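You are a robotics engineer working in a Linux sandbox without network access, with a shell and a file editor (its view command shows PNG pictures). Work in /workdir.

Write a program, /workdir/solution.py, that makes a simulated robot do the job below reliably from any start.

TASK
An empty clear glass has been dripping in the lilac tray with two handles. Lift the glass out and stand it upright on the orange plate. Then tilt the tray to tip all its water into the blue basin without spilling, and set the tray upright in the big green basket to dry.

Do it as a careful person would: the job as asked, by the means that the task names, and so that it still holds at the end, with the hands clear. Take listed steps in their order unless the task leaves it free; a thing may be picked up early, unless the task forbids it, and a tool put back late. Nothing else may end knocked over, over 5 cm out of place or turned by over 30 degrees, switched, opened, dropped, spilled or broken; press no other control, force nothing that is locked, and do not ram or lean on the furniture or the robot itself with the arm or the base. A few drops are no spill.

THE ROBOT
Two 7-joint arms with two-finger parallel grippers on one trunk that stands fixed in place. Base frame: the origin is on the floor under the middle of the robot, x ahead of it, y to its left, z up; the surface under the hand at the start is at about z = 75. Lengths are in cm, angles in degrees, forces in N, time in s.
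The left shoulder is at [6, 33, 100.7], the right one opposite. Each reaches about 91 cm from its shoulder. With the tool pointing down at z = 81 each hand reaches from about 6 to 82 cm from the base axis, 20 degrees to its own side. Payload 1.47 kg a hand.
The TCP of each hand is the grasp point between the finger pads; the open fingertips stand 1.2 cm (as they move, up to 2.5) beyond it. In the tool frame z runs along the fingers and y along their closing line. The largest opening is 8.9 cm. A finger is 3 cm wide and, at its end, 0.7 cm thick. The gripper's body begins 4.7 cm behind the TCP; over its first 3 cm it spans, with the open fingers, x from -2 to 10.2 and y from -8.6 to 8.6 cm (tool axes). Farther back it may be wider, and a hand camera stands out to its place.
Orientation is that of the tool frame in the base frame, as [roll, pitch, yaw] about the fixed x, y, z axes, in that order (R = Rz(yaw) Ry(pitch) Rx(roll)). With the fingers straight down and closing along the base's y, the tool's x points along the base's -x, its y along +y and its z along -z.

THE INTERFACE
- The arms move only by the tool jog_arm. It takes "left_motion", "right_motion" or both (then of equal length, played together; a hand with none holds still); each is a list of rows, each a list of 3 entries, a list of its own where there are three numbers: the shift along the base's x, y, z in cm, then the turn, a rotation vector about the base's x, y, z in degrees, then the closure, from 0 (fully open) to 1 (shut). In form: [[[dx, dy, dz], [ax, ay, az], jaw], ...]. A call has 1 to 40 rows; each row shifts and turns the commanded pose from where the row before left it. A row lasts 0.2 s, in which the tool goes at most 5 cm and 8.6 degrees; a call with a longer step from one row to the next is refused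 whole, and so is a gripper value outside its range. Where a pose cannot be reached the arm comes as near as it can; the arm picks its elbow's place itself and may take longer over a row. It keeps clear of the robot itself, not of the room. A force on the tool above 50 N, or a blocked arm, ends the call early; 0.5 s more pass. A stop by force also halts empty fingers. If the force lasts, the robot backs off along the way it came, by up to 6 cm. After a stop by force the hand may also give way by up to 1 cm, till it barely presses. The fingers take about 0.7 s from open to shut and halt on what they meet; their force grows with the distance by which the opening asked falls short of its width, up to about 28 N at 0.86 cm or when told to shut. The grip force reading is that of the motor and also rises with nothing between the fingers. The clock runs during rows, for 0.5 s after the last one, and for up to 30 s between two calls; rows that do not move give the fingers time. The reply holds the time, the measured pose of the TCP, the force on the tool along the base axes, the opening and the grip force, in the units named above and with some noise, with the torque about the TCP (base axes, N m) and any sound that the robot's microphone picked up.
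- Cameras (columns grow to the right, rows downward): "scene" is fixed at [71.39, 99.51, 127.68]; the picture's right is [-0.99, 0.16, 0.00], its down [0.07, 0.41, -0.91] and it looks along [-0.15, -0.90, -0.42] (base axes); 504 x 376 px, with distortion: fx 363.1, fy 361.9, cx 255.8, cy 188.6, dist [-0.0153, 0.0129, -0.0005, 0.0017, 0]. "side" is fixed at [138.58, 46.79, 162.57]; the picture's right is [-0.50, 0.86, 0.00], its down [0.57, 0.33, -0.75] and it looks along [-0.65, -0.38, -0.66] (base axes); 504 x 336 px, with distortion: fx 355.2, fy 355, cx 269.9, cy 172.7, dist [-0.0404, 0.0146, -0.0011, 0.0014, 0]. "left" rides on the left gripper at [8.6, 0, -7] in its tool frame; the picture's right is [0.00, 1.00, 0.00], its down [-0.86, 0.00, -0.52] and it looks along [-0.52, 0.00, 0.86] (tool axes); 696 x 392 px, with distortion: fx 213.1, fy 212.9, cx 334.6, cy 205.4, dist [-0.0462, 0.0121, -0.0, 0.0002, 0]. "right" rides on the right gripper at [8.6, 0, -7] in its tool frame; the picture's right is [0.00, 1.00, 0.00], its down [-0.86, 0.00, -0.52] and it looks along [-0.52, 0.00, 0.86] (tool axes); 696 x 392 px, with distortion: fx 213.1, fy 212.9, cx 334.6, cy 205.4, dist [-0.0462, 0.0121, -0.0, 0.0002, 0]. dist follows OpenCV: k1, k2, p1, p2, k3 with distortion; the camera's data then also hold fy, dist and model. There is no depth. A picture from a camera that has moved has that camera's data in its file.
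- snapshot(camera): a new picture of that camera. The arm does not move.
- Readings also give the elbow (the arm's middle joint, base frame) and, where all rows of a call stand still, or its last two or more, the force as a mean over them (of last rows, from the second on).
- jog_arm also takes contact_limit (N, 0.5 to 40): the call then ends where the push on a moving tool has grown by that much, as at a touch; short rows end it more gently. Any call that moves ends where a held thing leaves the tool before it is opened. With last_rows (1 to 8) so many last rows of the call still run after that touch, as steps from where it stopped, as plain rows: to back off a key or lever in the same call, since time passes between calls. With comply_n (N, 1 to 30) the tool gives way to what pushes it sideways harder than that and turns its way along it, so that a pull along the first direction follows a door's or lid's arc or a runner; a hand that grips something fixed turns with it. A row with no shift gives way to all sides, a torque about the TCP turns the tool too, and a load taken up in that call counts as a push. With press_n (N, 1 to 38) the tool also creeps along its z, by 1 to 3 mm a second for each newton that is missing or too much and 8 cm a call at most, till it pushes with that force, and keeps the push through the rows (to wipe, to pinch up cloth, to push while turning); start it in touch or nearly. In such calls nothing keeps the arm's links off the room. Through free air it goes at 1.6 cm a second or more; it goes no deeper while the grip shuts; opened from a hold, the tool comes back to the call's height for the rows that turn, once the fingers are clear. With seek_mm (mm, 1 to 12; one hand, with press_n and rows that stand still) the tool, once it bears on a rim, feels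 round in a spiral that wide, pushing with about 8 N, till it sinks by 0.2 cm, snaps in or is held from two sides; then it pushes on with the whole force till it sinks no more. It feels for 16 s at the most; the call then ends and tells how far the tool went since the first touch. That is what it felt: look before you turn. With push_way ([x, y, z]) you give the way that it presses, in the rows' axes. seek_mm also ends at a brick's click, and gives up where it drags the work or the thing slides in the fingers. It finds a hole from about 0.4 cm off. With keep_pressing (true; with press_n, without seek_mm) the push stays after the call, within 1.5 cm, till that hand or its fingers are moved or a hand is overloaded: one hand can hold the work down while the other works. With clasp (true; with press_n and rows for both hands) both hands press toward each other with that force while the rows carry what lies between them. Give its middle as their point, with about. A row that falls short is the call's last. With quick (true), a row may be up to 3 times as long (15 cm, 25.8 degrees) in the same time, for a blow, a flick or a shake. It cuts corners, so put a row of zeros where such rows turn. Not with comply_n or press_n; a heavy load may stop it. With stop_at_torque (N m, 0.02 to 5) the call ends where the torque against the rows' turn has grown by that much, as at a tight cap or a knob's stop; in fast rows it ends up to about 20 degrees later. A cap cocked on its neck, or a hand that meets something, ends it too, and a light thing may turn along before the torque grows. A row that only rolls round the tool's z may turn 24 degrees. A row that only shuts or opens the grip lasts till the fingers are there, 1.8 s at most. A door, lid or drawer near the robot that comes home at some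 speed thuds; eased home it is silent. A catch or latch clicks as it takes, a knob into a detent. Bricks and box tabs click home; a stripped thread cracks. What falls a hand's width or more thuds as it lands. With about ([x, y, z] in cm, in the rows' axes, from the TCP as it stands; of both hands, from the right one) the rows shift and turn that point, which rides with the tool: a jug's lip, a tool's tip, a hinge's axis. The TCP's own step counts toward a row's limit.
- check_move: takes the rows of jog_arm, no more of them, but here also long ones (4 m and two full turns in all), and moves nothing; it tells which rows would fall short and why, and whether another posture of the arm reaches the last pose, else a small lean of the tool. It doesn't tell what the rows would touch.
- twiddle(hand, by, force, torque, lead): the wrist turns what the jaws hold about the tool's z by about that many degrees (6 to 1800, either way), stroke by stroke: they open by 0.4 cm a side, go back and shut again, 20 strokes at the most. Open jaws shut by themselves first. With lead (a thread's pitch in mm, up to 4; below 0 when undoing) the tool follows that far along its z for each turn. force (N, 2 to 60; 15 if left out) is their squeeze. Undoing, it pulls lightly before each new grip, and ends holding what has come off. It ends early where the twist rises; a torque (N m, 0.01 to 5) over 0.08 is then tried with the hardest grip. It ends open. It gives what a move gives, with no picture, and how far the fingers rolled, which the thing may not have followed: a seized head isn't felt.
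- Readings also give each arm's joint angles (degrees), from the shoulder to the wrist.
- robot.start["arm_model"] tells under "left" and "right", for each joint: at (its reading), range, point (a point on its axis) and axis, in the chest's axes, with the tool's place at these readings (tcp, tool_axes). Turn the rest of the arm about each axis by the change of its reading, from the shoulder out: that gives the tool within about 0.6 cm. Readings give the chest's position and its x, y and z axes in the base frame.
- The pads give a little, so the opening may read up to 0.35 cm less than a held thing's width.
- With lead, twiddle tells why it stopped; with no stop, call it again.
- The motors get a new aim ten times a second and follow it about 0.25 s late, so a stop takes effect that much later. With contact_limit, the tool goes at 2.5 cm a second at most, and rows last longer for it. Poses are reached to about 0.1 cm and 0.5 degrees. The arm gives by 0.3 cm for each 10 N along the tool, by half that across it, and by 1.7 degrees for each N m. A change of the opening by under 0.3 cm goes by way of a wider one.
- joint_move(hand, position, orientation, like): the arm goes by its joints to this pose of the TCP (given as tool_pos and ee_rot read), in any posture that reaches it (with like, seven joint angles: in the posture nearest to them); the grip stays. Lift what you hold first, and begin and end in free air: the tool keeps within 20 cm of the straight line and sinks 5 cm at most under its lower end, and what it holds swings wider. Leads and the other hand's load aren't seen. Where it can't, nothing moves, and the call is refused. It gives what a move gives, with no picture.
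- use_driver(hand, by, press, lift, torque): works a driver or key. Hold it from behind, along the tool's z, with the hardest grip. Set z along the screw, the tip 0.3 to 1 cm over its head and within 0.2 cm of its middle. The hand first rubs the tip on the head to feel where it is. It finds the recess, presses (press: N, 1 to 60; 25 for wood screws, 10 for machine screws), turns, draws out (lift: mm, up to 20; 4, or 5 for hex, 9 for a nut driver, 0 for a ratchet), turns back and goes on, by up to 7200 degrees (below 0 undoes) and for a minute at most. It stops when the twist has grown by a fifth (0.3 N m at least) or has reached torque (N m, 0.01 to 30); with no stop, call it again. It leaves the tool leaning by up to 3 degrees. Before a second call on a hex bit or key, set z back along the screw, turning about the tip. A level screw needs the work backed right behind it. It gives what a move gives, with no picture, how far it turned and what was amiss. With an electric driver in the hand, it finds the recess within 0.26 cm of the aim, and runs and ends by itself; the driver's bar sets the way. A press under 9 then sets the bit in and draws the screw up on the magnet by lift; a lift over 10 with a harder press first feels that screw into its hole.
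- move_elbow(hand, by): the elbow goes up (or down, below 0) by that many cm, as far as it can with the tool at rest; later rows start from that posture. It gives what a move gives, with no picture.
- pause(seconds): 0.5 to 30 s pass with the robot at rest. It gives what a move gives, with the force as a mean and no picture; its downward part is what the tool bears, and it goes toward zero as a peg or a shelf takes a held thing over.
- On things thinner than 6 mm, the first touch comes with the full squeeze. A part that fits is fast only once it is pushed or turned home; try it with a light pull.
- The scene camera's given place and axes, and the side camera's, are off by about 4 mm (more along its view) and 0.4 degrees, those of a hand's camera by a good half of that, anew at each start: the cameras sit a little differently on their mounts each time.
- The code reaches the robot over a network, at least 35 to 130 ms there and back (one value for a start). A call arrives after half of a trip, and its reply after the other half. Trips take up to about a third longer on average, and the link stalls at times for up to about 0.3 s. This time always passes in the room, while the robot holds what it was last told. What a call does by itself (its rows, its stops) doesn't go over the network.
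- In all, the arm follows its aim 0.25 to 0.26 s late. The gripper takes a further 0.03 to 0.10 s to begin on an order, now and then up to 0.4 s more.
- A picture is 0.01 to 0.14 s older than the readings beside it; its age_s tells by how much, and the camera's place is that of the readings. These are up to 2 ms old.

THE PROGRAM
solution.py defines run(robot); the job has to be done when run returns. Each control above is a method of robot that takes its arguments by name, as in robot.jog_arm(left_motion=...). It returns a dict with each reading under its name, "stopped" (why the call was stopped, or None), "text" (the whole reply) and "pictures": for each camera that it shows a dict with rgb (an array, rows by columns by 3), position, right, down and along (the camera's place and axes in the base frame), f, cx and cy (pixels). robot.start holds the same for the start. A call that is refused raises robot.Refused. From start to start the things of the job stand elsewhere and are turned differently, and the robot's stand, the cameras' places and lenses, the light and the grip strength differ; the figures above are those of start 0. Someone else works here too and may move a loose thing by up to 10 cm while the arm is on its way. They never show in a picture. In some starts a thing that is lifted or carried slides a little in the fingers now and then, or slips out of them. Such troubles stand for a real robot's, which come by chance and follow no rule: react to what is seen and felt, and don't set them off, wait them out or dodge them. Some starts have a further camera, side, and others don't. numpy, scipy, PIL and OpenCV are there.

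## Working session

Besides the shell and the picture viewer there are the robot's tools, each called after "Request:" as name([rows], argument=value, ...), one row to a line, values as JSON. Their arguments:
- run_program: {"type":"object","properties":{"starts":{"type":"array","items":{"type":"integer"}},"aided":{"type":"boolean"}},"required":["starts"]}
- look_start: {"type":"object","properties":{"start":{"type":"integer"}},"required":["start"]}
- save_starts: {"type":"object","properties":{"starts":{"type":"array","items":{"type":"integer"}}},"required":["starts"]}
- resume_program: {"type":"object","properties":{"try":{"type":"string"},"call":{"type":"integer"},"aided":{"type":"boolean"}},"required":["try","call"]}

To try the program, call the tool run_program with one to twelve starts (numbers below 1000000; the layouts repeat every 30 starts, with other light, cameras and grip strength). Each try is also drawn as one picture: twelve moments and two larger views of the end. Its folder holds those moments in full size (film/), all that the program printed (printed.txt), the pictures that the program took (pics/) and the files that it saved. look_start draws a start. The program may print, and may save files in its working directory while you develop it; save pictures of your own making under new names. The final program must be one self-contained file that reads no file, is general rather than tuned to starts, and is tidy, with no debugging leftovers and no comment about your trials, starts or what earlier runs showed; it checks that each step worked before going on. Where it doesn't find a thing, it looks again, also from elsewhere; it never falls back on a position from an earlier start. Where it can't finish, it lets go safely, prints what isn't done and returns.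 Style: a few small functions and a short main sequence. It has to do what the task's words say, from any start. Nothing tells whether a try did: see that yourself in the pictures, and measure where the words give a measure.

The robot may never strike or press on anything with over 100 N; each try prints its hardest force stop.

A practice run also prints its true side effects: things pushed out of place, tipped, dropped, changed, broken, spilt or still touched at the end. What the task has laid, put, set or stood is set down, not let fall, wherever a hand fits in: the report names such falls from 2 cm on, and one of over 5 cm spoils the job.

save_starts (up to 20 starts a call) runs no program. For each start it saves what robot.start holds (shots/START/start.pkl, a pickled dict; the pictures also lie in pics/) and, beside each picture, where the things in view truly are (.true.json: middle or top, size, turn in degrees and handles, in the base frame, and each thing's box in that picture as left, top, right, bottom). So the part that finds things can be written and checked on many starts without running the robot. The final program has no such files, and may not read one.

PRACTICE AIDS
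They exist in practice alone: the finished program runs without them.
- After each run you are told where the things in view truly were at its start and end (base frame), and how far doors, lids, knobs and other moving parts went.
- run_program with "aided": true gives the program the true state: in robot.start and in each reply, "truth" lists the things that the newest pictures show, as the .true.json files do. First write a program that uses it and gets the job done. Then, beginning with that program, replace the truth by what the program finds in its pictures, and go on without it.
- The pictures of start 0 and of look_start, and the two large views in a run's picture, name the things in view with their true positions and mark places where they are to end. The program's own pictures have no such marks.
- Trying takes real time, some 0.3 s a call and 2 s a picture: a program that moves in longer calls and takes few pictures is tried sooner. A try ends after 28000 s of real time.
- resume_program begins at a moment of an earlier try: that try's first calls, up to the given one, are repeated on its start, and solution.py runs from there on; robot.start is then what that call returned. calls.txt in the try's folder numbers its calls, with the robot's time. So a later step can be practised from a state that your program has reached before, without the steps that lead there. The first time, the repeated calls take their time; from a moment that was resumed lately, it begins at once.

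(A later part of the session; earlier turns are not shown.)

Request:
run_program(starts=[30,31,32,33,34,35,36,37,38,39], aided=true)

```text
start 30: the program ran to its end; ended at 115 s after 81 calls; force stops 0; side effects: none; picture: runs/013_start30/film.png
truly, at the start (base frame, cm): tumbler middle [55.0, -3.0, 80.0], turned -90.0 degrees; deep plate middle [65.0, -41.7, 76.5], turned -38.0 degrees; deep tray middle [55.0, -3.0, 78.1], turned 0.0 degrees; rinsing basin middle [52.7, 35.0, 80.3], turned -89.0 degrees; basket top [93.5, 27.9, 75.7], turned 175.0 degrees; enamel mug middle [40.0, -36.5, 79.0], turned -90.0 degrees
truly, at the end (base frame, cm): tumbler middle [64.4, -41.5, 80.0], turned -138.0 degrees; deep plate middle [65.0, -41.7, 76.5], turned -38.0 degrees; deep tray middle [56.0, -2.6, 78.1], turned 3.0 degrees; rinsing basin middle [52.7, 35.0, 80.3], turned -89.0 degrees; basket top [93.5, 27.9, 75.7], turned 175.0 degrees; enamel mug middle [40.0, -36.5, 79.0], turned -90.0 degrees
Trying again: the glass slipped out of the fingers.
Trying again: the tray could not be made out from near.
Trying again: the left hand did not get through: stopped in row 14 (left hand): the force on the tool changed by as much as was asked; the commanded pose now lies on the row's line, as far along as the tool got.
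Trying again: the left hand did not get through: stopped in row 13 (left hand): the force on the tool changed by as much as was asked; the commanded pose now lies on the row's line, as far along as the tool got.
Gave up because the tray could not be made out from near. Not done: emptying the tray into the basin; setting the tray in the basket.

start 31: the program ran to its end; ended at 101 s after 53 calls; force stops 0; side effects: none; picture: runs/013_start31/film.png
truly, at the start (base frame, cm): tumbler middle [60.0, -3.0, 80.0], turned -90.0 degrees; deep plate middle [64.9, -34.7, 76.5], turned 168.0 degrees; deep tray middle [60.0, -3.0, 78.1], turned 0.0 degrees; rinsing basin middle [49.3, 35.2, 80.3], turned 49.0 degrees; basket top [90.0, 20.0, 75.7], turned 0.0 degrees
truly, at the end (base frame, cm): tumbler middle [64.6, -34.7, 80.0], turned -128.0 degrees; deep plate middle [64.9, -34.7, 76.5], turned 168.0 degrees; deep tray middle [90.3, 25.6, 78.8], turned 63.0 degrees; rinsing basin middle [49.3, 35.2, 80.3], turned 48.0 degrees; basket top [90.0, 20.0, 75.7], turned 0.0 degrees; dish basket middle [90.0, 20.0, 83.3], turned 0.0 degrees; enamel mug middle [45.0, -36.5, 79.0], turned -90.0 degrees
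Done: the glass stands on the plate and the emptied tray in the basket.

start 32: the program ran to its end; ended at 107 s after 53 calls; force stops 0; side effects: none; picture: runs/013_start32/film.png
truly, at the start (base frame, cm): tumbler middle [55.0, 2.0, 80.0], turned -90.0 degrees; deep plate middle [70.8, -37.4, 76.5], turned -90.0 degrees; deep tray middle [55.0, 2.0, 78.1], turned 0.0 degrees; rinsing basin middle [41.2, 40.8, 80.3], turned -157.0 degrees; basket top [85.0, 25.0, 75.7], turned 0.0 degrees
truly, at the end (base frame, cm): tumbler middle [70.6, -37.7, 80.0], turned -134.0 degrees; deep plate middle [70.8, -37.4, 76.5], turned -90.0 degrees; deep tray middle [85.4, 22.9, 78.8], turned 68.0 degrees; rinsing basin middle [41.2, 40.8, 80.3], turned -157.0 degrees; basket top [85.0, 25.0, 75.7], turned 0.0 degrees; dish basket middle [85.0, 25.0, 83.3], turned 0.0 degrees; enamel mug middle [40.0, -31.5, 79.0], turned -90.0 degrees
Done: the glass stands on the plate and the emptied tray in the basket.

start 33: the program ran to its end; ended at 106 s after 55 calls; force stops 0; side effects: none; picture: runs/013_start33/film.png
truly, at the start (base frame, cm): tumbler middle [55.0, 7.0, 80.0], turned -90.0 degrees; deep plate middle [63.0, -33.3, 76.5], turned 101.0 degrees; deep tray middle [55.0, 7.0, 78.1], turned 0.0 degrees; rinsing basin middle [41.0, 45.1, 80.3], turned 157.0 degrees; basket top [85.0, 30.0, 75.7], turned 0.0 degrees; enamel mug middle [40.0, -26.5, 79.0], turned -90.0 degrees
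truly, at the end (base frame, cm): tumbler middle [62.6, -33.5, 80.0], turned -130.0 degrees; deep plate middle [63.0, -33.3, 76.5], turned 101.0 degrees; deep tray middle [85.7, 30.3, 78.8], turned 70.0 degrees; rinsing basin middle [41.0, 45.1, 80.3], turned 157.0 degrees; basket top [85.0, 30.0, 75.7], turned 0.0 degrees; dish basket middle [85.0, 30.0, 83.3], turned 0.0 degrees; enamel mug middle [40.0, -26.5, 79.0], turned -90.0 degrees
Done: the glass stands on the plate and the emptied tray in the basket.

start 34: the program ran to its end; ended at 107 s after 53 calls; force stops 0; side effects: none; picture: runs/013_start34/film.png
truly, at the start (base frame, cm): tumbler middle [55.0, -3.0, 80.0], turned -90.0 degrees; deep plate middle [65.2, -37.0, 76.5], turned 81.0 degrees; deep tray middle [55.0, -3.0, 78.1], turned 0.0 degrees; rinsing basin middle [43.5, 35.8, 80.3], turned 53.0 degrees; basket top [87.7, 37.5, 75.7], turned 180.0 degrees; enamel mug middle [40.0, -36.5, 79.0], turned -90.0 degrees
truly, at the end (base frame, cm): tumbler middle [65.0, -37.3, 80.0], turned -125.0 degrees; deep plate middle [65.2, -37.0, 76.5], turned 81.0 degrees; deep tray middle [88.1, 38.5, 78.8], turned 71.0 degrees; rinsing basin middle [43.5, 35.8, 80.3], turned 53.0 degrees; basket top [87.7, 37.5, 75.7], turned 180.0 degrees; dish basket middle [87.7, 37.5, 83.3], turned 180.0 degrees; enamel mug middle [40.0, -36.5, 79.0], turned -90.0 degrees
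Done: the glass stands on the plate and the emptied tray in the basket.

start 35: the program ran to its end; ended at 109 s after 56 calls; force stops 0; side effects: none; picture: runs/013_start35/film.png
truly, at the start (base frame, cm): tumbler middle [55.0, -3.0, 80.0], turned -90.0 degrees; deep plate middle [63.7, -35.5, 76.5], turned 166.0 degrees; deep tray middle [55.0, -3.0, 78.1], turned 0.0 degrees; rinsing basin middle [39.1, 31.3, 80.3], turned -89.0 degrees; basket top [85.0, 20.0, 75.7], turned 0.0 degrees; enamel mug middle [40.0, -36.5, 79.0], turned -90.0 degrees
truly, at the end (base frame, cm): tumbler middle [63.4, -36.0, 80.0], turned -129.0 degrees; deep plate middle [63.7, -35.5, 76.5], turned 166.0 degrees; deep tray middle [55.1, -3.1, 78.1], turned 0.0 degrees; rinsing basin middle [39.1, 31.3, 80.3], turned -89.0 degrees; basket top [85.0, 20.0, 75.7], turned 0.0 degrees; enamel mug middle [40.0, -36.5, 79.0], turned -90.0 degrees
Trying again: the left hand did not get through: out of reach.
Trying again: the left hand did not get through: out of reach.
Trying again: the left hand did not get through: out of reach.
Gave up because the left hand did not get through: out of reach. Not done: setting the tray in the basket.

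start 36: the program ran to its end; ended at 157 s after 78 calls; force stops 0; side effects: none; picture: runs/013_start36/film.png
truly, at the start (base frame, cm): tumbler middle [55.0, -3.0, 80.0], turned -90.0 degrees; deep plate middle [57.3, -39.9, 76.5], turned -179.0 degrees; deep tray middle [55.0, -3.0, 78.1], turned 0.0 degrees; rinsing basin middle [40.5, 30.9, 80.3], turned -107.0 degrees; basket top [88.1, 35.8, 75.7], turned 92.0 degrees
truly, at the end (base frame, cm): tumbler middle [57.2, -40.1, 80.0], turned -129.0 degrees; deep plate middle [57.3, -39.9, 76.5], turned -179.0 degrees; deep tray middle [92.8, 36.7, 78.8], turned 12.0 degrees; rinsing basin middle [40.5, 30.9, 80.3], turned -107.0 degrees; basket top [88.1, 35.8, 75.7], turned 92.0 degrees; dish basket middle [88.1, 35.8, 83.3], turned 92.0 degrees; enamel mug middle [40.0, -36.5, 79.0], turned -90.0 degrees
Trying again: the tray does not stand flat in the basket.
Trying again: the tray is not seen in the hand.
Trying again: the tray is not seen in the hand.
Gave up because the tray is not seen in the hand. Not done: setting the tray in the basket.

start 37: the program ran to its end; ended at 116 s after 61 calls; force stops 0; side effects: none; picture: runs/013_start37/film.png
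truly, at the start (base frame, cm): tumbler middle [55.0, -3.0, 80.0], turned -90.0 degrees; deep plate middle [66.7, -34.4, 76.5], turned -35.0 degrees; deep tray middle [55.0, -3.0, 78.1], turned 0.0 degrees; rinsing basin middle [43.6, 39.6, 80.3], turned 81.0 degrees; basket top [85.0, 20.0, 75.7], turned 0.0 degrees; enamel mug middle [40.0, -36.5, 79.0], turned -90.0 degrees
truly, at the end (base frame, cm): tumbler middle [66.5, -34.7, 80.0], turned -123.0 degrees; deep plate middle [66.7, -34.4, 76.5], turned -35.0 degrees; deep tray middle [85.2, 20.5, 78.8], turned 74.0 degrees; rinsing basin middle [43.6, 39.6, 80.3], turned 81.0 degrees; basket top [85.0, 20.0, 75.7], turned 0.0 degrees; dish basket middle [85.0, 20.0, 83.3], turned 0.0 degrees; enamel mug middle [40.0, -36.5, 79.0], turned -90.0 degrees
Trying again: the left hand did not get through: stopped in row 12 (left hand): the force on the tool changed by as much as was asked; the commanded pose now lies on the row's line, as far along as the tool got.
Done: the glass stands on the plate and the emptied tray in the basket.

start 38: the program ran to its end; ended at 101 s after 51 calls; force stops 0; side effects: none; picture: runs/013_start38/film.png
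truly, at the start (base frame, cm): tumbler middle [55.0, -3.0, 80.0], turned -90.0 degrees; deep plate middle [63.2, -43.4, 76.5], turned 99.0 degrees; deep tray middle [55.0, -3.0, 78.1], turned 0.0 degrees; rinsing basin middle [42.6, 33.8, 80.3], turned 123.0 degrees; basket top [92.4, 23.4, 75.7], turned 7.0 degrees
truly, at the end (base frame, cm): tumbler middle [62.7, -43.0, 80.0], turned -132.0 degrees; deep plate middle [63.2, -43.4, 76.5], turned 99.0 degrees; deep tray middle [55.0, -2.5, 78.1], turned 4.0 degrees; rinsing basin middle [42.6, 33.8, 80.3], turned 123.0 degrees; basket top [92.4, 23.4, 75.7], turned 7.0 degrees; enamel mug middle [40.0, -36.5, 79.0], turned -90.0 degrees
Trying again: the left hand did not get through: out of reach.
Trying again: the left hand did not get through: out of reach.
Trying again: the left hand did not get through: out of reach.
Gave up because the left hand did not get through: out of reach. Not done: setting the tray in the basket.

start 39: the program ran to its end; ended at 103 s after 55 calls; force stops 0; side effects: none; picture: runs/013_start39/film.png
truly, at the start (base frame, cm): tumbler middle [55.0, 2.0, 80.0], turned -90.0 degrees; deep plate middle [63.9, -30.0, 76.5], turned -47.0 degrees; deep tray middle [55.0, 2.0, 78.1], turned 0.0 degrees; rinsing basin middle [50.1, 35.4, 80.3], turned -177.0 degrees; basket top [85.0, 25.0, 75.7], turned 0.0 degrees; enamel mug middle [40.0, -31.5, 79.0], turned -90.0 degrees
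truly, at the end (base frame, cm): tumbler middle [63.1, -30.3, 80.0], turned -123.0 degrees; deep plate middle [63.9, -30.0, 76.5], turned -47.0 degrees; deep tray middle [85.1, 25.1, 78.8], turned 76.0 degrees; rinsing basin middle [50.1, 35.4, 80.3], turned -177.0 degrees; basket top [85.0, 25.0, 75.7], turned 0.0 degrees; dish basket middle [85.0, 25.0, 83.3], turned 0.0 degrees; enamel mug middle [40.0, -31.5, 79.0], turned -90.0 degrees
Done: the glass stands on the plate and the emptied tray in the basket.
```

```bash
cd /workdir/runs; cut -c1-230 013_start30/trace.txt | head -120
```

```text
  4.7 l survey 18 [ 45.08  36.05 113.97] F [-0.2, 0.2, 0.6] w 8.86 q [18, -31, -33, 123, 23, 72, -78] 
  9.6 l survey/reach_for 10 [ 76.51  28.78 113.91] F [0.9, -0.6, -0.3] w 8.86 q [20, 16, -19, 90, 4, 30, 1] 
 11.5 r stand_glass/pick_glass/set_jaw 1 [ 36.41 -14.41 113.09] F [0.8, -0.1, -1.1] w 8.87 q [61, -24, -22, 112, -9, 91, -139] 
 15.9 r stand_glass/pick_glass/find_glass 19 [51.67 -7.47 96.04] F [0.0, 0.5, -1.3] w 8.87 q [46, -1, -19, 125, 14, 38, -36] 
 17.6 r stand_glass/pick_glass 3 [55.22 -2.52 88.2 ] F [-0.2, 0.1, 0.3] w 8.87 q [48, 17, -18, 117, 25, 30, -42] 
 20.8 r stand_glass/pick_glass 12 [55.46 -2.21 82.2 ] F [-0.2, 0.4, -0.2] w 8.87 q [44, 24, -13, 118, 32, 23, -49] 
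 21.8 r stand_glass/pick_glass/grasp/set_jaw 1 [55.48 -2.25 82.16] F [-0.2, 0.3, 0.9] w 7.91 q [44, 24, -13, 118, 32, 23, -49] 
 24.0 r stand_glass/reach_for/carry 31 [56.71 -6.31 89.56] F [0.5, -0.8, 0.5] w 6.2 q [44, 14, -19, 118, 24, 32, -41] stopped in row 9 (right hand): the held thing left the tool; the commanded pose is now the
 25.6 r stand_glass/pick_glass/rise 3 [56.62 -6.1  94.92] F [0.1, -0.1, -0.3] w 6.2 q [45, 10, -20, 115, 18, 39, -36] 
 26.8 r stand_glass/pick_glass/set_jaw 1 [56.63 -6.1  94.93] F [0.9, -0.8, 0.4] w 8.86 q [45, 10, -20, 115, 18, 39, -36] 
 27.9 r stand_glass/pick_glass/find_glass 2 [ 52.31 -10.94  95.88] F [-0.3, 0.3, 0.0] w 8.86 q [44, -3, -21, 128, 13, 38, -36] 
 29.1 r stand_glass/pick_glass/find_glass 2 [50.5  -6.75 96.14] F [0.6, -0.5, 0.0] w 8.86 q [46, -2, -18, 126, 13, 38, -36] 
 30.6 r stand_glass/pick_glass 3 [54.46 -1.53 88.07] F [0.0, 0.3, 0.4] w 8.86 q [45, 16, -14, 118, 24, 30, -42] 
 33.8 r stand_glass/pick_glass 12 [54.47 -1.42 82.11] F [-0.6, -0.6, -0.2] w 8.86 q [44, 23, -12, 119, 32, 23, -49] 
 34.8 r stand_glass/pick_glass/grasp/set_jaw 1 [54.5  -1.42 82.13] F [0.7, -1.2, -0.5] w 7.78 q [44, 23, -12, 119, 32, 23, -49] 
 41.8 r stand_glass/reach_for/carry 32 [ 65.13 -40.94  86.35] F [0.0, 0.8, -2.9] w 7.78 q [18, 24, -29, 113, 37, 32, -50] 
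 43.3 r stand_glass 2 [ 65.04 -41.25  85.15] F [-0.2, 1.5, -3.2] w 7.78 q [17, 25, -28, 113, 38, 31, -52] 
 46.9 r stand_glass/lower_onto 20 [ 65.12 -41.33  82.12] F [-0.4, 0.0, -1.3] w 7.78 q [17, 29, -27, 113, 44, 28, -56] stopped in row 15 (right hand): the force on the tool changed by as much as was asked; the
 47.9 r stand_glass/release/set_jaw 1 [ 65.14 -41.31  82.12] F [0.6, 0.3, 0.3] w 8.87 q [17, 29, -27, 113, 44, 28, -56] 
 49.3 r stand_glass/rise 4 [ 65.06 -41.25  90.14] F [0.4, 0.2, 0.1] w 8.87 q [21, 20, -33, 112, 32, 36, -46] 
 50.7 r stand_glass/find_glass 3 [ 59.23 -43.06  95.88] F [-0.1, 0.0, -0.3] w 8.87 q [25, 4, -39, 121, 18, 39, -39] 
 53.9 r stand_glass 9 [ 52.04 -26.13 116.11] F [-0.5, -0.1, -0.5] w 8.87 q [45, -37, -43, 134, 41, 40, -80] 
 55.8 l empty_tray/pick_tray/set_jaw 1 [ 76.59  28.67 113.97] F [-1.6, -0.5, 0.8] w 4.45 q [20, 16, -19, 90, 4, 30, 2] 
 59.7 l empty_tray/pick_tray/reach_for 14 [44.65 -3.11 99.68] F [0.5, 1.2, 0.4] w 4.45 q [40, -7, 2, 132, 16, 25, -64] 
 61.5 l empty_tray/pick_tray/reach_for 4 [41.28 -2.11 86.46] F [0.4, 0.2, -0.5] w 4.45 q [45, 4, 6, 143, 48, 3, -92] 
 65.2 l empty_tray/pick_tray/reach_for 13 [ 53.52 -15.    86.67] F [0.0, -0.3, -0.5] w 4.45 q [87, 58, -54, 74, 14, 59, 37] 
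 68.7 l empty_tray/pick_tray/reach_for 12 [41.51 -3.67 86.6 ] F [0.8, -1.2, 0.5] w 4.45 q [48, 5, 1, 143, 25, 0, -65] 
 72.1 l empty_tray/pick_tray/reach_for 12 [ 54.17 -14.45  86.34] F [0.7, 0.9, 0.1] w 4.45 q [84, 58, -50, 72, 11, 60, 41] 
 74.1 l empty_tray/pick_tray/rise 7 [ 54.17 -14.24  93.63] F [0.1, 0.5, -0.1] w 4.45 q [84, 53, -54, 68, 10, 68, 38]  left hand out of reach, approached as far as the arm can: row 4 (row 4: the arm would meet the other arm; short 
 74.9 l empty_tray/pick_tray/set_jaw 1 [ 54.15 -14.26  93.61] F [0.2, -0.2, -0.2] w 4.45 q [84, 53, -54, 68, 10, 68, 38] 
 78.5 l empty_tray/pick_tray/reach_for 13 [44.75 -3.25 99.69] F [0.3, -0.6, -0.1] w 4.45 q [104, -15, -61, 132, -12, 25, -44] 
 80.4 l empty_tray/pick_tray/reach_for 4 [41.9  -2.26 86.79] F [0.1, -0.3, 0.6] w 4.45 q [157, -9, -115, 146, -4, 0, -50] 
 84.3 l empty_tray/pick_tray 35 [46.23 -6.07 84.29] F [-1.4, 1.0, 3.5] w 4.5 q [174, -26, -128, 124, -80, 29, 46] stopped in row 14 (left hand): the force on the tool changed by as much as was asked; the 
 86.6 l empty_tray/pick_tray/rise 8 [46.17 -5.92 99.89] F [-0.3, 0.5, 0.6] w 4.46 q [138, -19, -86, 121, -52, 42, 21] 
 87.4 l empty_tray/pick_tray/set_jaw 1 [46.18 -5.92 99.9 ] F [0.1, -0.5, 0.2] w 4.46 q [139, -19, -86, 121, -52, 42, 21] 
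 89.2 l empty_tray/pick_tray/reach_for 4 [45.34 -3.41 99.51] F [0.2, -0.5, 0.7] w 4.46 q [127, -38, -77, 127, -58, 40, -7] 
 91.1 l empty_tray/pick_tray/reach_for 4 [42.88 -4.58 86.13] F [0.0, -0.1, 0.0] w 4.46 q [151, -28, -109, 133, -80, 22, 23] 
 92.7 l empty_tray/pick_tray/reach_for 2 [42.94 -2.43 86.34] F [0.0, -0.7, 0.6] w 4.46 q [141, -32, -104, 136, -77, 18, 5] 
 96.4 l empty_tray/pick_tray 35 [46.79  1.12 84.44] F [-1.3, -0.5, 0.3] w 4.46 q [132, -59, -101, 130, -63, 32, -54] stopped in row 13 (left hand): the force on the tool changed by as much as was asked; the 
 98.6 l empty_tray/pick_tray/rise 8 [ 46.68   1.02 100.05] F [0.5, 0.3, 0.0] w 4.46 q [125, -57, -77, 123, -46, 52, -57] 
 99.4 l empty_tray/pick_tray/set_jaw 1 [ 46.7    1.05 100.07] F [-0.6, 0.3, -0.7] w 4.46 q [125, -57, -77, 123, -46, 52, -57] 
101.4 l empty_tray/pick_tray/reach_for 5 [45.86 -3.07 99.7 ] F [0.3, 0.4, -0.9] w 4.46 q [125, -34, -78, 127, -50, 37, -16] 
103.2 l empty_tray/pick_tray/reach_for 4 [43.08 -4.13 86.65] F [-0.2, -0.1, 0.2] w 4.46 q [154, -22, -115, 135, -69, 13, 11] 
104.5 l empty_tray/pick_tray/reach_for 1 [43.7  -3.27 86.55] F [1.5, 0.2, 0.4] w 4.46 q [149, -25, -112, 135, -68, 12, 2] 
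108.5 l empty_tray/pick_tray/reach_for 14 [54.72 10.3  86.63] F [-0.2, -0.7, 0.1] w 4.46 q [144, -74, -95, 87, -43, 88, -134] 
112.2 l empty_tray/pick_tray/reach_for 13 [44.96 -3.19 86.56] F [-0.3, -0.8, -0.2] w 4.46 q [149, -27, -113, 133, -66, 14, -2] 
115.2 l let_go/rise 10 [ 44.72  -3.17 104.9 ] F [-0.1, -0.4, 0.2] w 4.46 q [120, -35, -68, 124, -44, 44, -18] 
FIT 0 r survey/find/spot plate n 0.82 [ 64.72 -41.37  75.  ] yaw -0 tilt 0.0 err [-0.28  0.33] tilt 0
FIT 1 l survey/find/spot tray n 0.81 [55.28 -3.16 75.  ] yaw 1 tilt 0.0 err [ 0.28 -0.16 -0.  ] tilt 0
FIT 2 l survey/find/spot basin n 0.88 [52.84 34.94 75.  ] yaw -0 tilt 0.0 err [ 0.14 -0.06] tilt 0
FIT 3 l survey/find/spot basket n 0.42 [93.75 27.88 75.  ] yaw -5 tilt 0.0 err [ 0.25 -0.02] tilt None
FIT 4 l survey/reach_for/spot basket n 0.85 [93.69 27.93 75.  ] yaw -4 tilt 0.0 err [0.19 0.03] tilt None
FIT 5 r stand_glass/pick_glass/find/spot tray n 0.82 [54.96 -3.08 75.  ] yaw 0 tilt 0.0 err [-0.04 -0.08 -0.  ] tilt 0
FIT 6 r stand_glass/pick_glass/find_glass glass n 1.00 [54.76 -2.99 75.  ] yaw -0 tilt 0.0 err [-0.24  0.01] tilt 0
FIT 7 r stand_glass/pick_glass glass n 0.78 [55.07 -2.88 75.  ] yaw 56 tilt 0.0 err [0.07 0.12] tilt 0
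FIT 8 r stand_glass/pick_glass/find/spot tray n 0.47 [54.53 -2.69 75.  ] yaw -91 tilt 0.0 err [-0.47  0.31 -0.  ] tilt 0
FIT 9 r stand_glass/pick_glass/find_glass glass n 0.74 [54.   -2.29 75.  ] yaw -0 tilt 0.0 err [-0.2  -0.09] tilt 0
FIT 10 r stand_glass/pick_glass/find_glass glass n 1.00 [53.94 -2.18 75.  ] yaw -0 tilt 0.0 err [-0.26  0.02] tilt 0
FIT 11 r stand_glass/pick_glass glass n 0.78 [54.27 -2.07 75.  ] yaw 55 tilt 0.0 err [0.07 0.13] tilt 0
FIT 12 r stand_glass/reach_for/spot plate n 0.60 [ 64.58 -41.61  75.  ] yaw 1 tilt 0.0 err [-0.42  0.09] tilt 0
FIT 13 r stand_glass/find_glass glass n 1.00 [ 64.21 -41.34  75.  ] yaw 0 tilt 0.0 err [-0.19  0.16] tilt 0
FIT 14 r stand_glass/spot plate n 1.00 [ 64.81 -41.53  75.  ] yaw -0 tilt 0.0 err [-0.19  0.17] tilt 0
FIT 15 r empty_tray/pick_tray/find/spot tray n 0.65 [54.94 -2.89 75.  ] yaw 0 tilt 0.0 err [-0.06  0.11 -0.  ] tilt 0
FIT 16 l empty_tray/pick_tray/reach_for/spot tray n 0.44 [53.97 -2.1  75.  ] yaw -0 tilt 0.0 err [-1.03  0.9  -0.  ] tilt 0
FIT 17 l empty_tray/pick_tray/reach_for/spot tray n 0.50 [54.64 -2.58 75.  ] yaw -5 tilt 0.0 err [-0.36  0.42 -0.  ] tilt 0
FIT 18 l empty_tray/pick_tray/reach_for/spot tray n 0.38 [53.84 -2.45 75.  ] yaw 5 tilt 0.0 err [-1.16  0.55 -0.  ] tilt 0
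FIT 19 l empty_tray/pick_tray/reach_for/spot tray n 0.50 [54.61 -1.98 75.  ] yaw -2 tilt 0.0 err [-0.39  1.02 -0.  ] tilt 0
FIT 20 l empty_tray/pick_tray/reach_for/spot tray n 0.43 [54.03 -4.02 75.  ] yaw -1 tilt 0.0 err [-0.97 -1.02 -0.  ] tilt 0
FIT 21 r empty_tray/pick_tray/find/spot tray n 0.37 [54.9  -2.86 75.  ] yaw 0 tilt 0.0 err [-0.1   0.14 -0.  ] tilt 0
FIT 22 l empty_tray/pick_tray/reach_for/spot tray n 0.43 [54.   -2.04 75.  ] yaw 0 tilt 0.0 err [-1.    0.96 -0.  ] tilt 0
FIT 23 l empty_tray/pick_tray/reach_for/spot tray n 0.38 [54.23 -2.15 75.  ] yaw -1 tilt 0.0 err [-0.77  0.85 -0.  ] tilt 0
FIT 24 r empty_tray/pick_tray/find/spot tray n 0.63 [55.42 -2.48 75.  ] yaw 6 tilt 0.0 err [-0.08  0.12 -0.  ] tilt 0
FIT 25 l empty_tray/pick_tray/reach_for/spot tray n 0.52 [54.82 -2.33 75.  ] yaw 12 tilt 0.0 err [-0.68  0.27 -0.  ] tilt 0
FIT 26 l empty_tray/pick_tray/reach_for/spot tray n 0.56 [55.18 -2.19 75.  ] yaw 1 tilt 0.0 err [-0.32  0.41 -0.  ] tilt 0
FIT 27 l empty_tray/pick_tray/reach_for/spot tray n 0.41 [55.05 -2.16 75.  ] yaw 0 tilt 0.0 err [-0.45  0.44 -0.  ] tilt 0
FIT 28 r empty_tray/pick_tray/find/spot tray n 0.68 [55.88 -2.47 75.  ] yaw 3 tilt 0.0 err [-0.12  0.13 -0.  ] tilt 0
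FIT 29 l empty_tray/pick_tray/reach_for/spot tray n 0.53 [55.3  -2.42 75.  ] yaw 8 tilt 0.0 err [-0.7   0.18 -0.  ] tilt 0
FIT 30 l empty_tray/pick_tray/reach_for/spot tray n 0.68 [55.92 -2.54 75.  ] yaw 4 tilt 0.0 err [-0.08  0.06  0.  ] tilt 0
FIT 31 l empty_tray/pick_tray/reach_for/spot tray n 0.36 [55.25 -1.76 75.  ] yaw -88 tilt 0.0 err [-0.75  0.84 -0.  ] tilt 0
FIT 32 l empty_tray/pick_tray/reach_for/spot tray n 0.40 [57.06 -2.45 75.  ] yaw 3 tilt 0.0 err [ 1.06  0.15 -0.  ] tilt 0
FIT 33 l empty_tray/pick_tray/reach_for/spot tray n 0.68 [55.87 -2.55 75.  ] yaw -87 tilt 0.0 err [-0.13  0.05  0.  ] tilt 0
```

View /workdir/runs/013_start30/film.png

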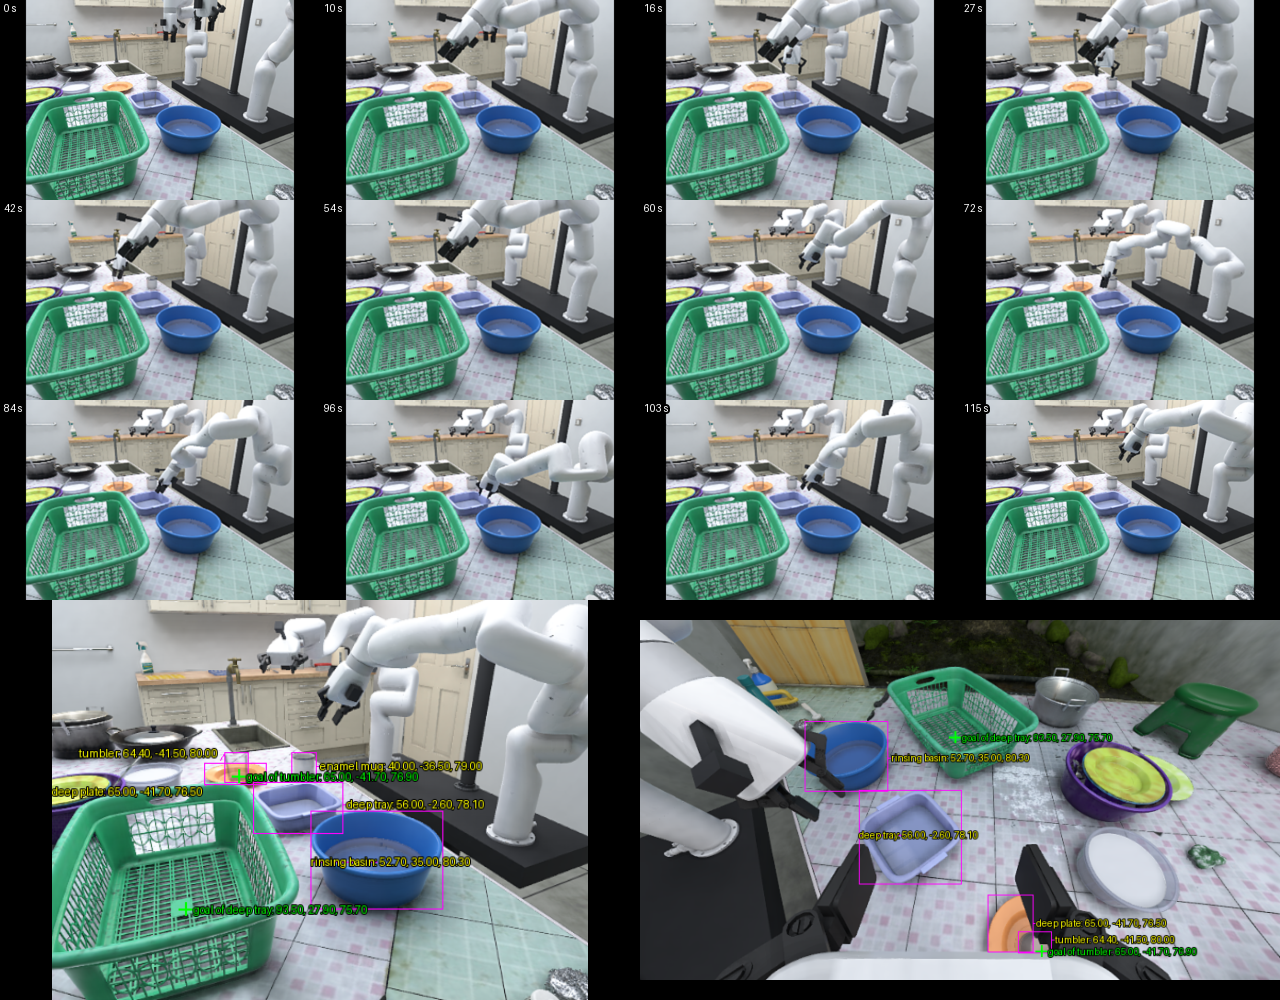

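```bash
cd /workdir/dev; cat showlog.py; cat > viewfit.py <<'EOF'
# usage: viewfit.py run thing k1 k2 ... : picture and likeness side by side
import sys, pickle, numpy as np, cv2
import final as F
run, thing = sys.argv[1], getattr(F, sys.argv[2])
L = pickle.load(open(f'/workdir/runs/{run}/log.pkl', 'rb'))
rows = []
for k in map(int, sys.argv[3:]):
    e = L[k]; rgb = e['pic']['rgb']
    rows.append(rgb)
n = len(rows); cols = 2
while len(rows) % cols: rows.append(np.zeros_like(rows[0]))
im = np.vstack([np.hstack(rows[i:i + cols]) for i in range(0, len(rows), cols)])
cv2.imwrite('v/m1.png', im[..., ::-1])
EOF
python viewfit.py 013_start30 TRAY 1 16 17 18 19 15
```

```text
import sys
from common import *; from mont import *
run=sys.argv[1]; cols=int(sys.argv[2]); sc=float(sys.argv[3]); tags=sys.argv[4:]
LOG=pickle.load(open(glob.glob(f'/workdir/runs/{run}*/log.pkl')[0],'rb'))
E=[e for e in LOG if not tags or e['tag'] in tags or e['tag']+':'+e['cam'] in tags]
mont([cv2.resize(e['pic']['rgb'],None,fx=sc,fy=sc,interpolation=cv2.INTER_AREA if sc<1 else cv2.INTER_CUBIC) for e in E],cols,'/workdir/dev/v/m1.png',[e['tag']+':'+e['cam'] for e in E])
```

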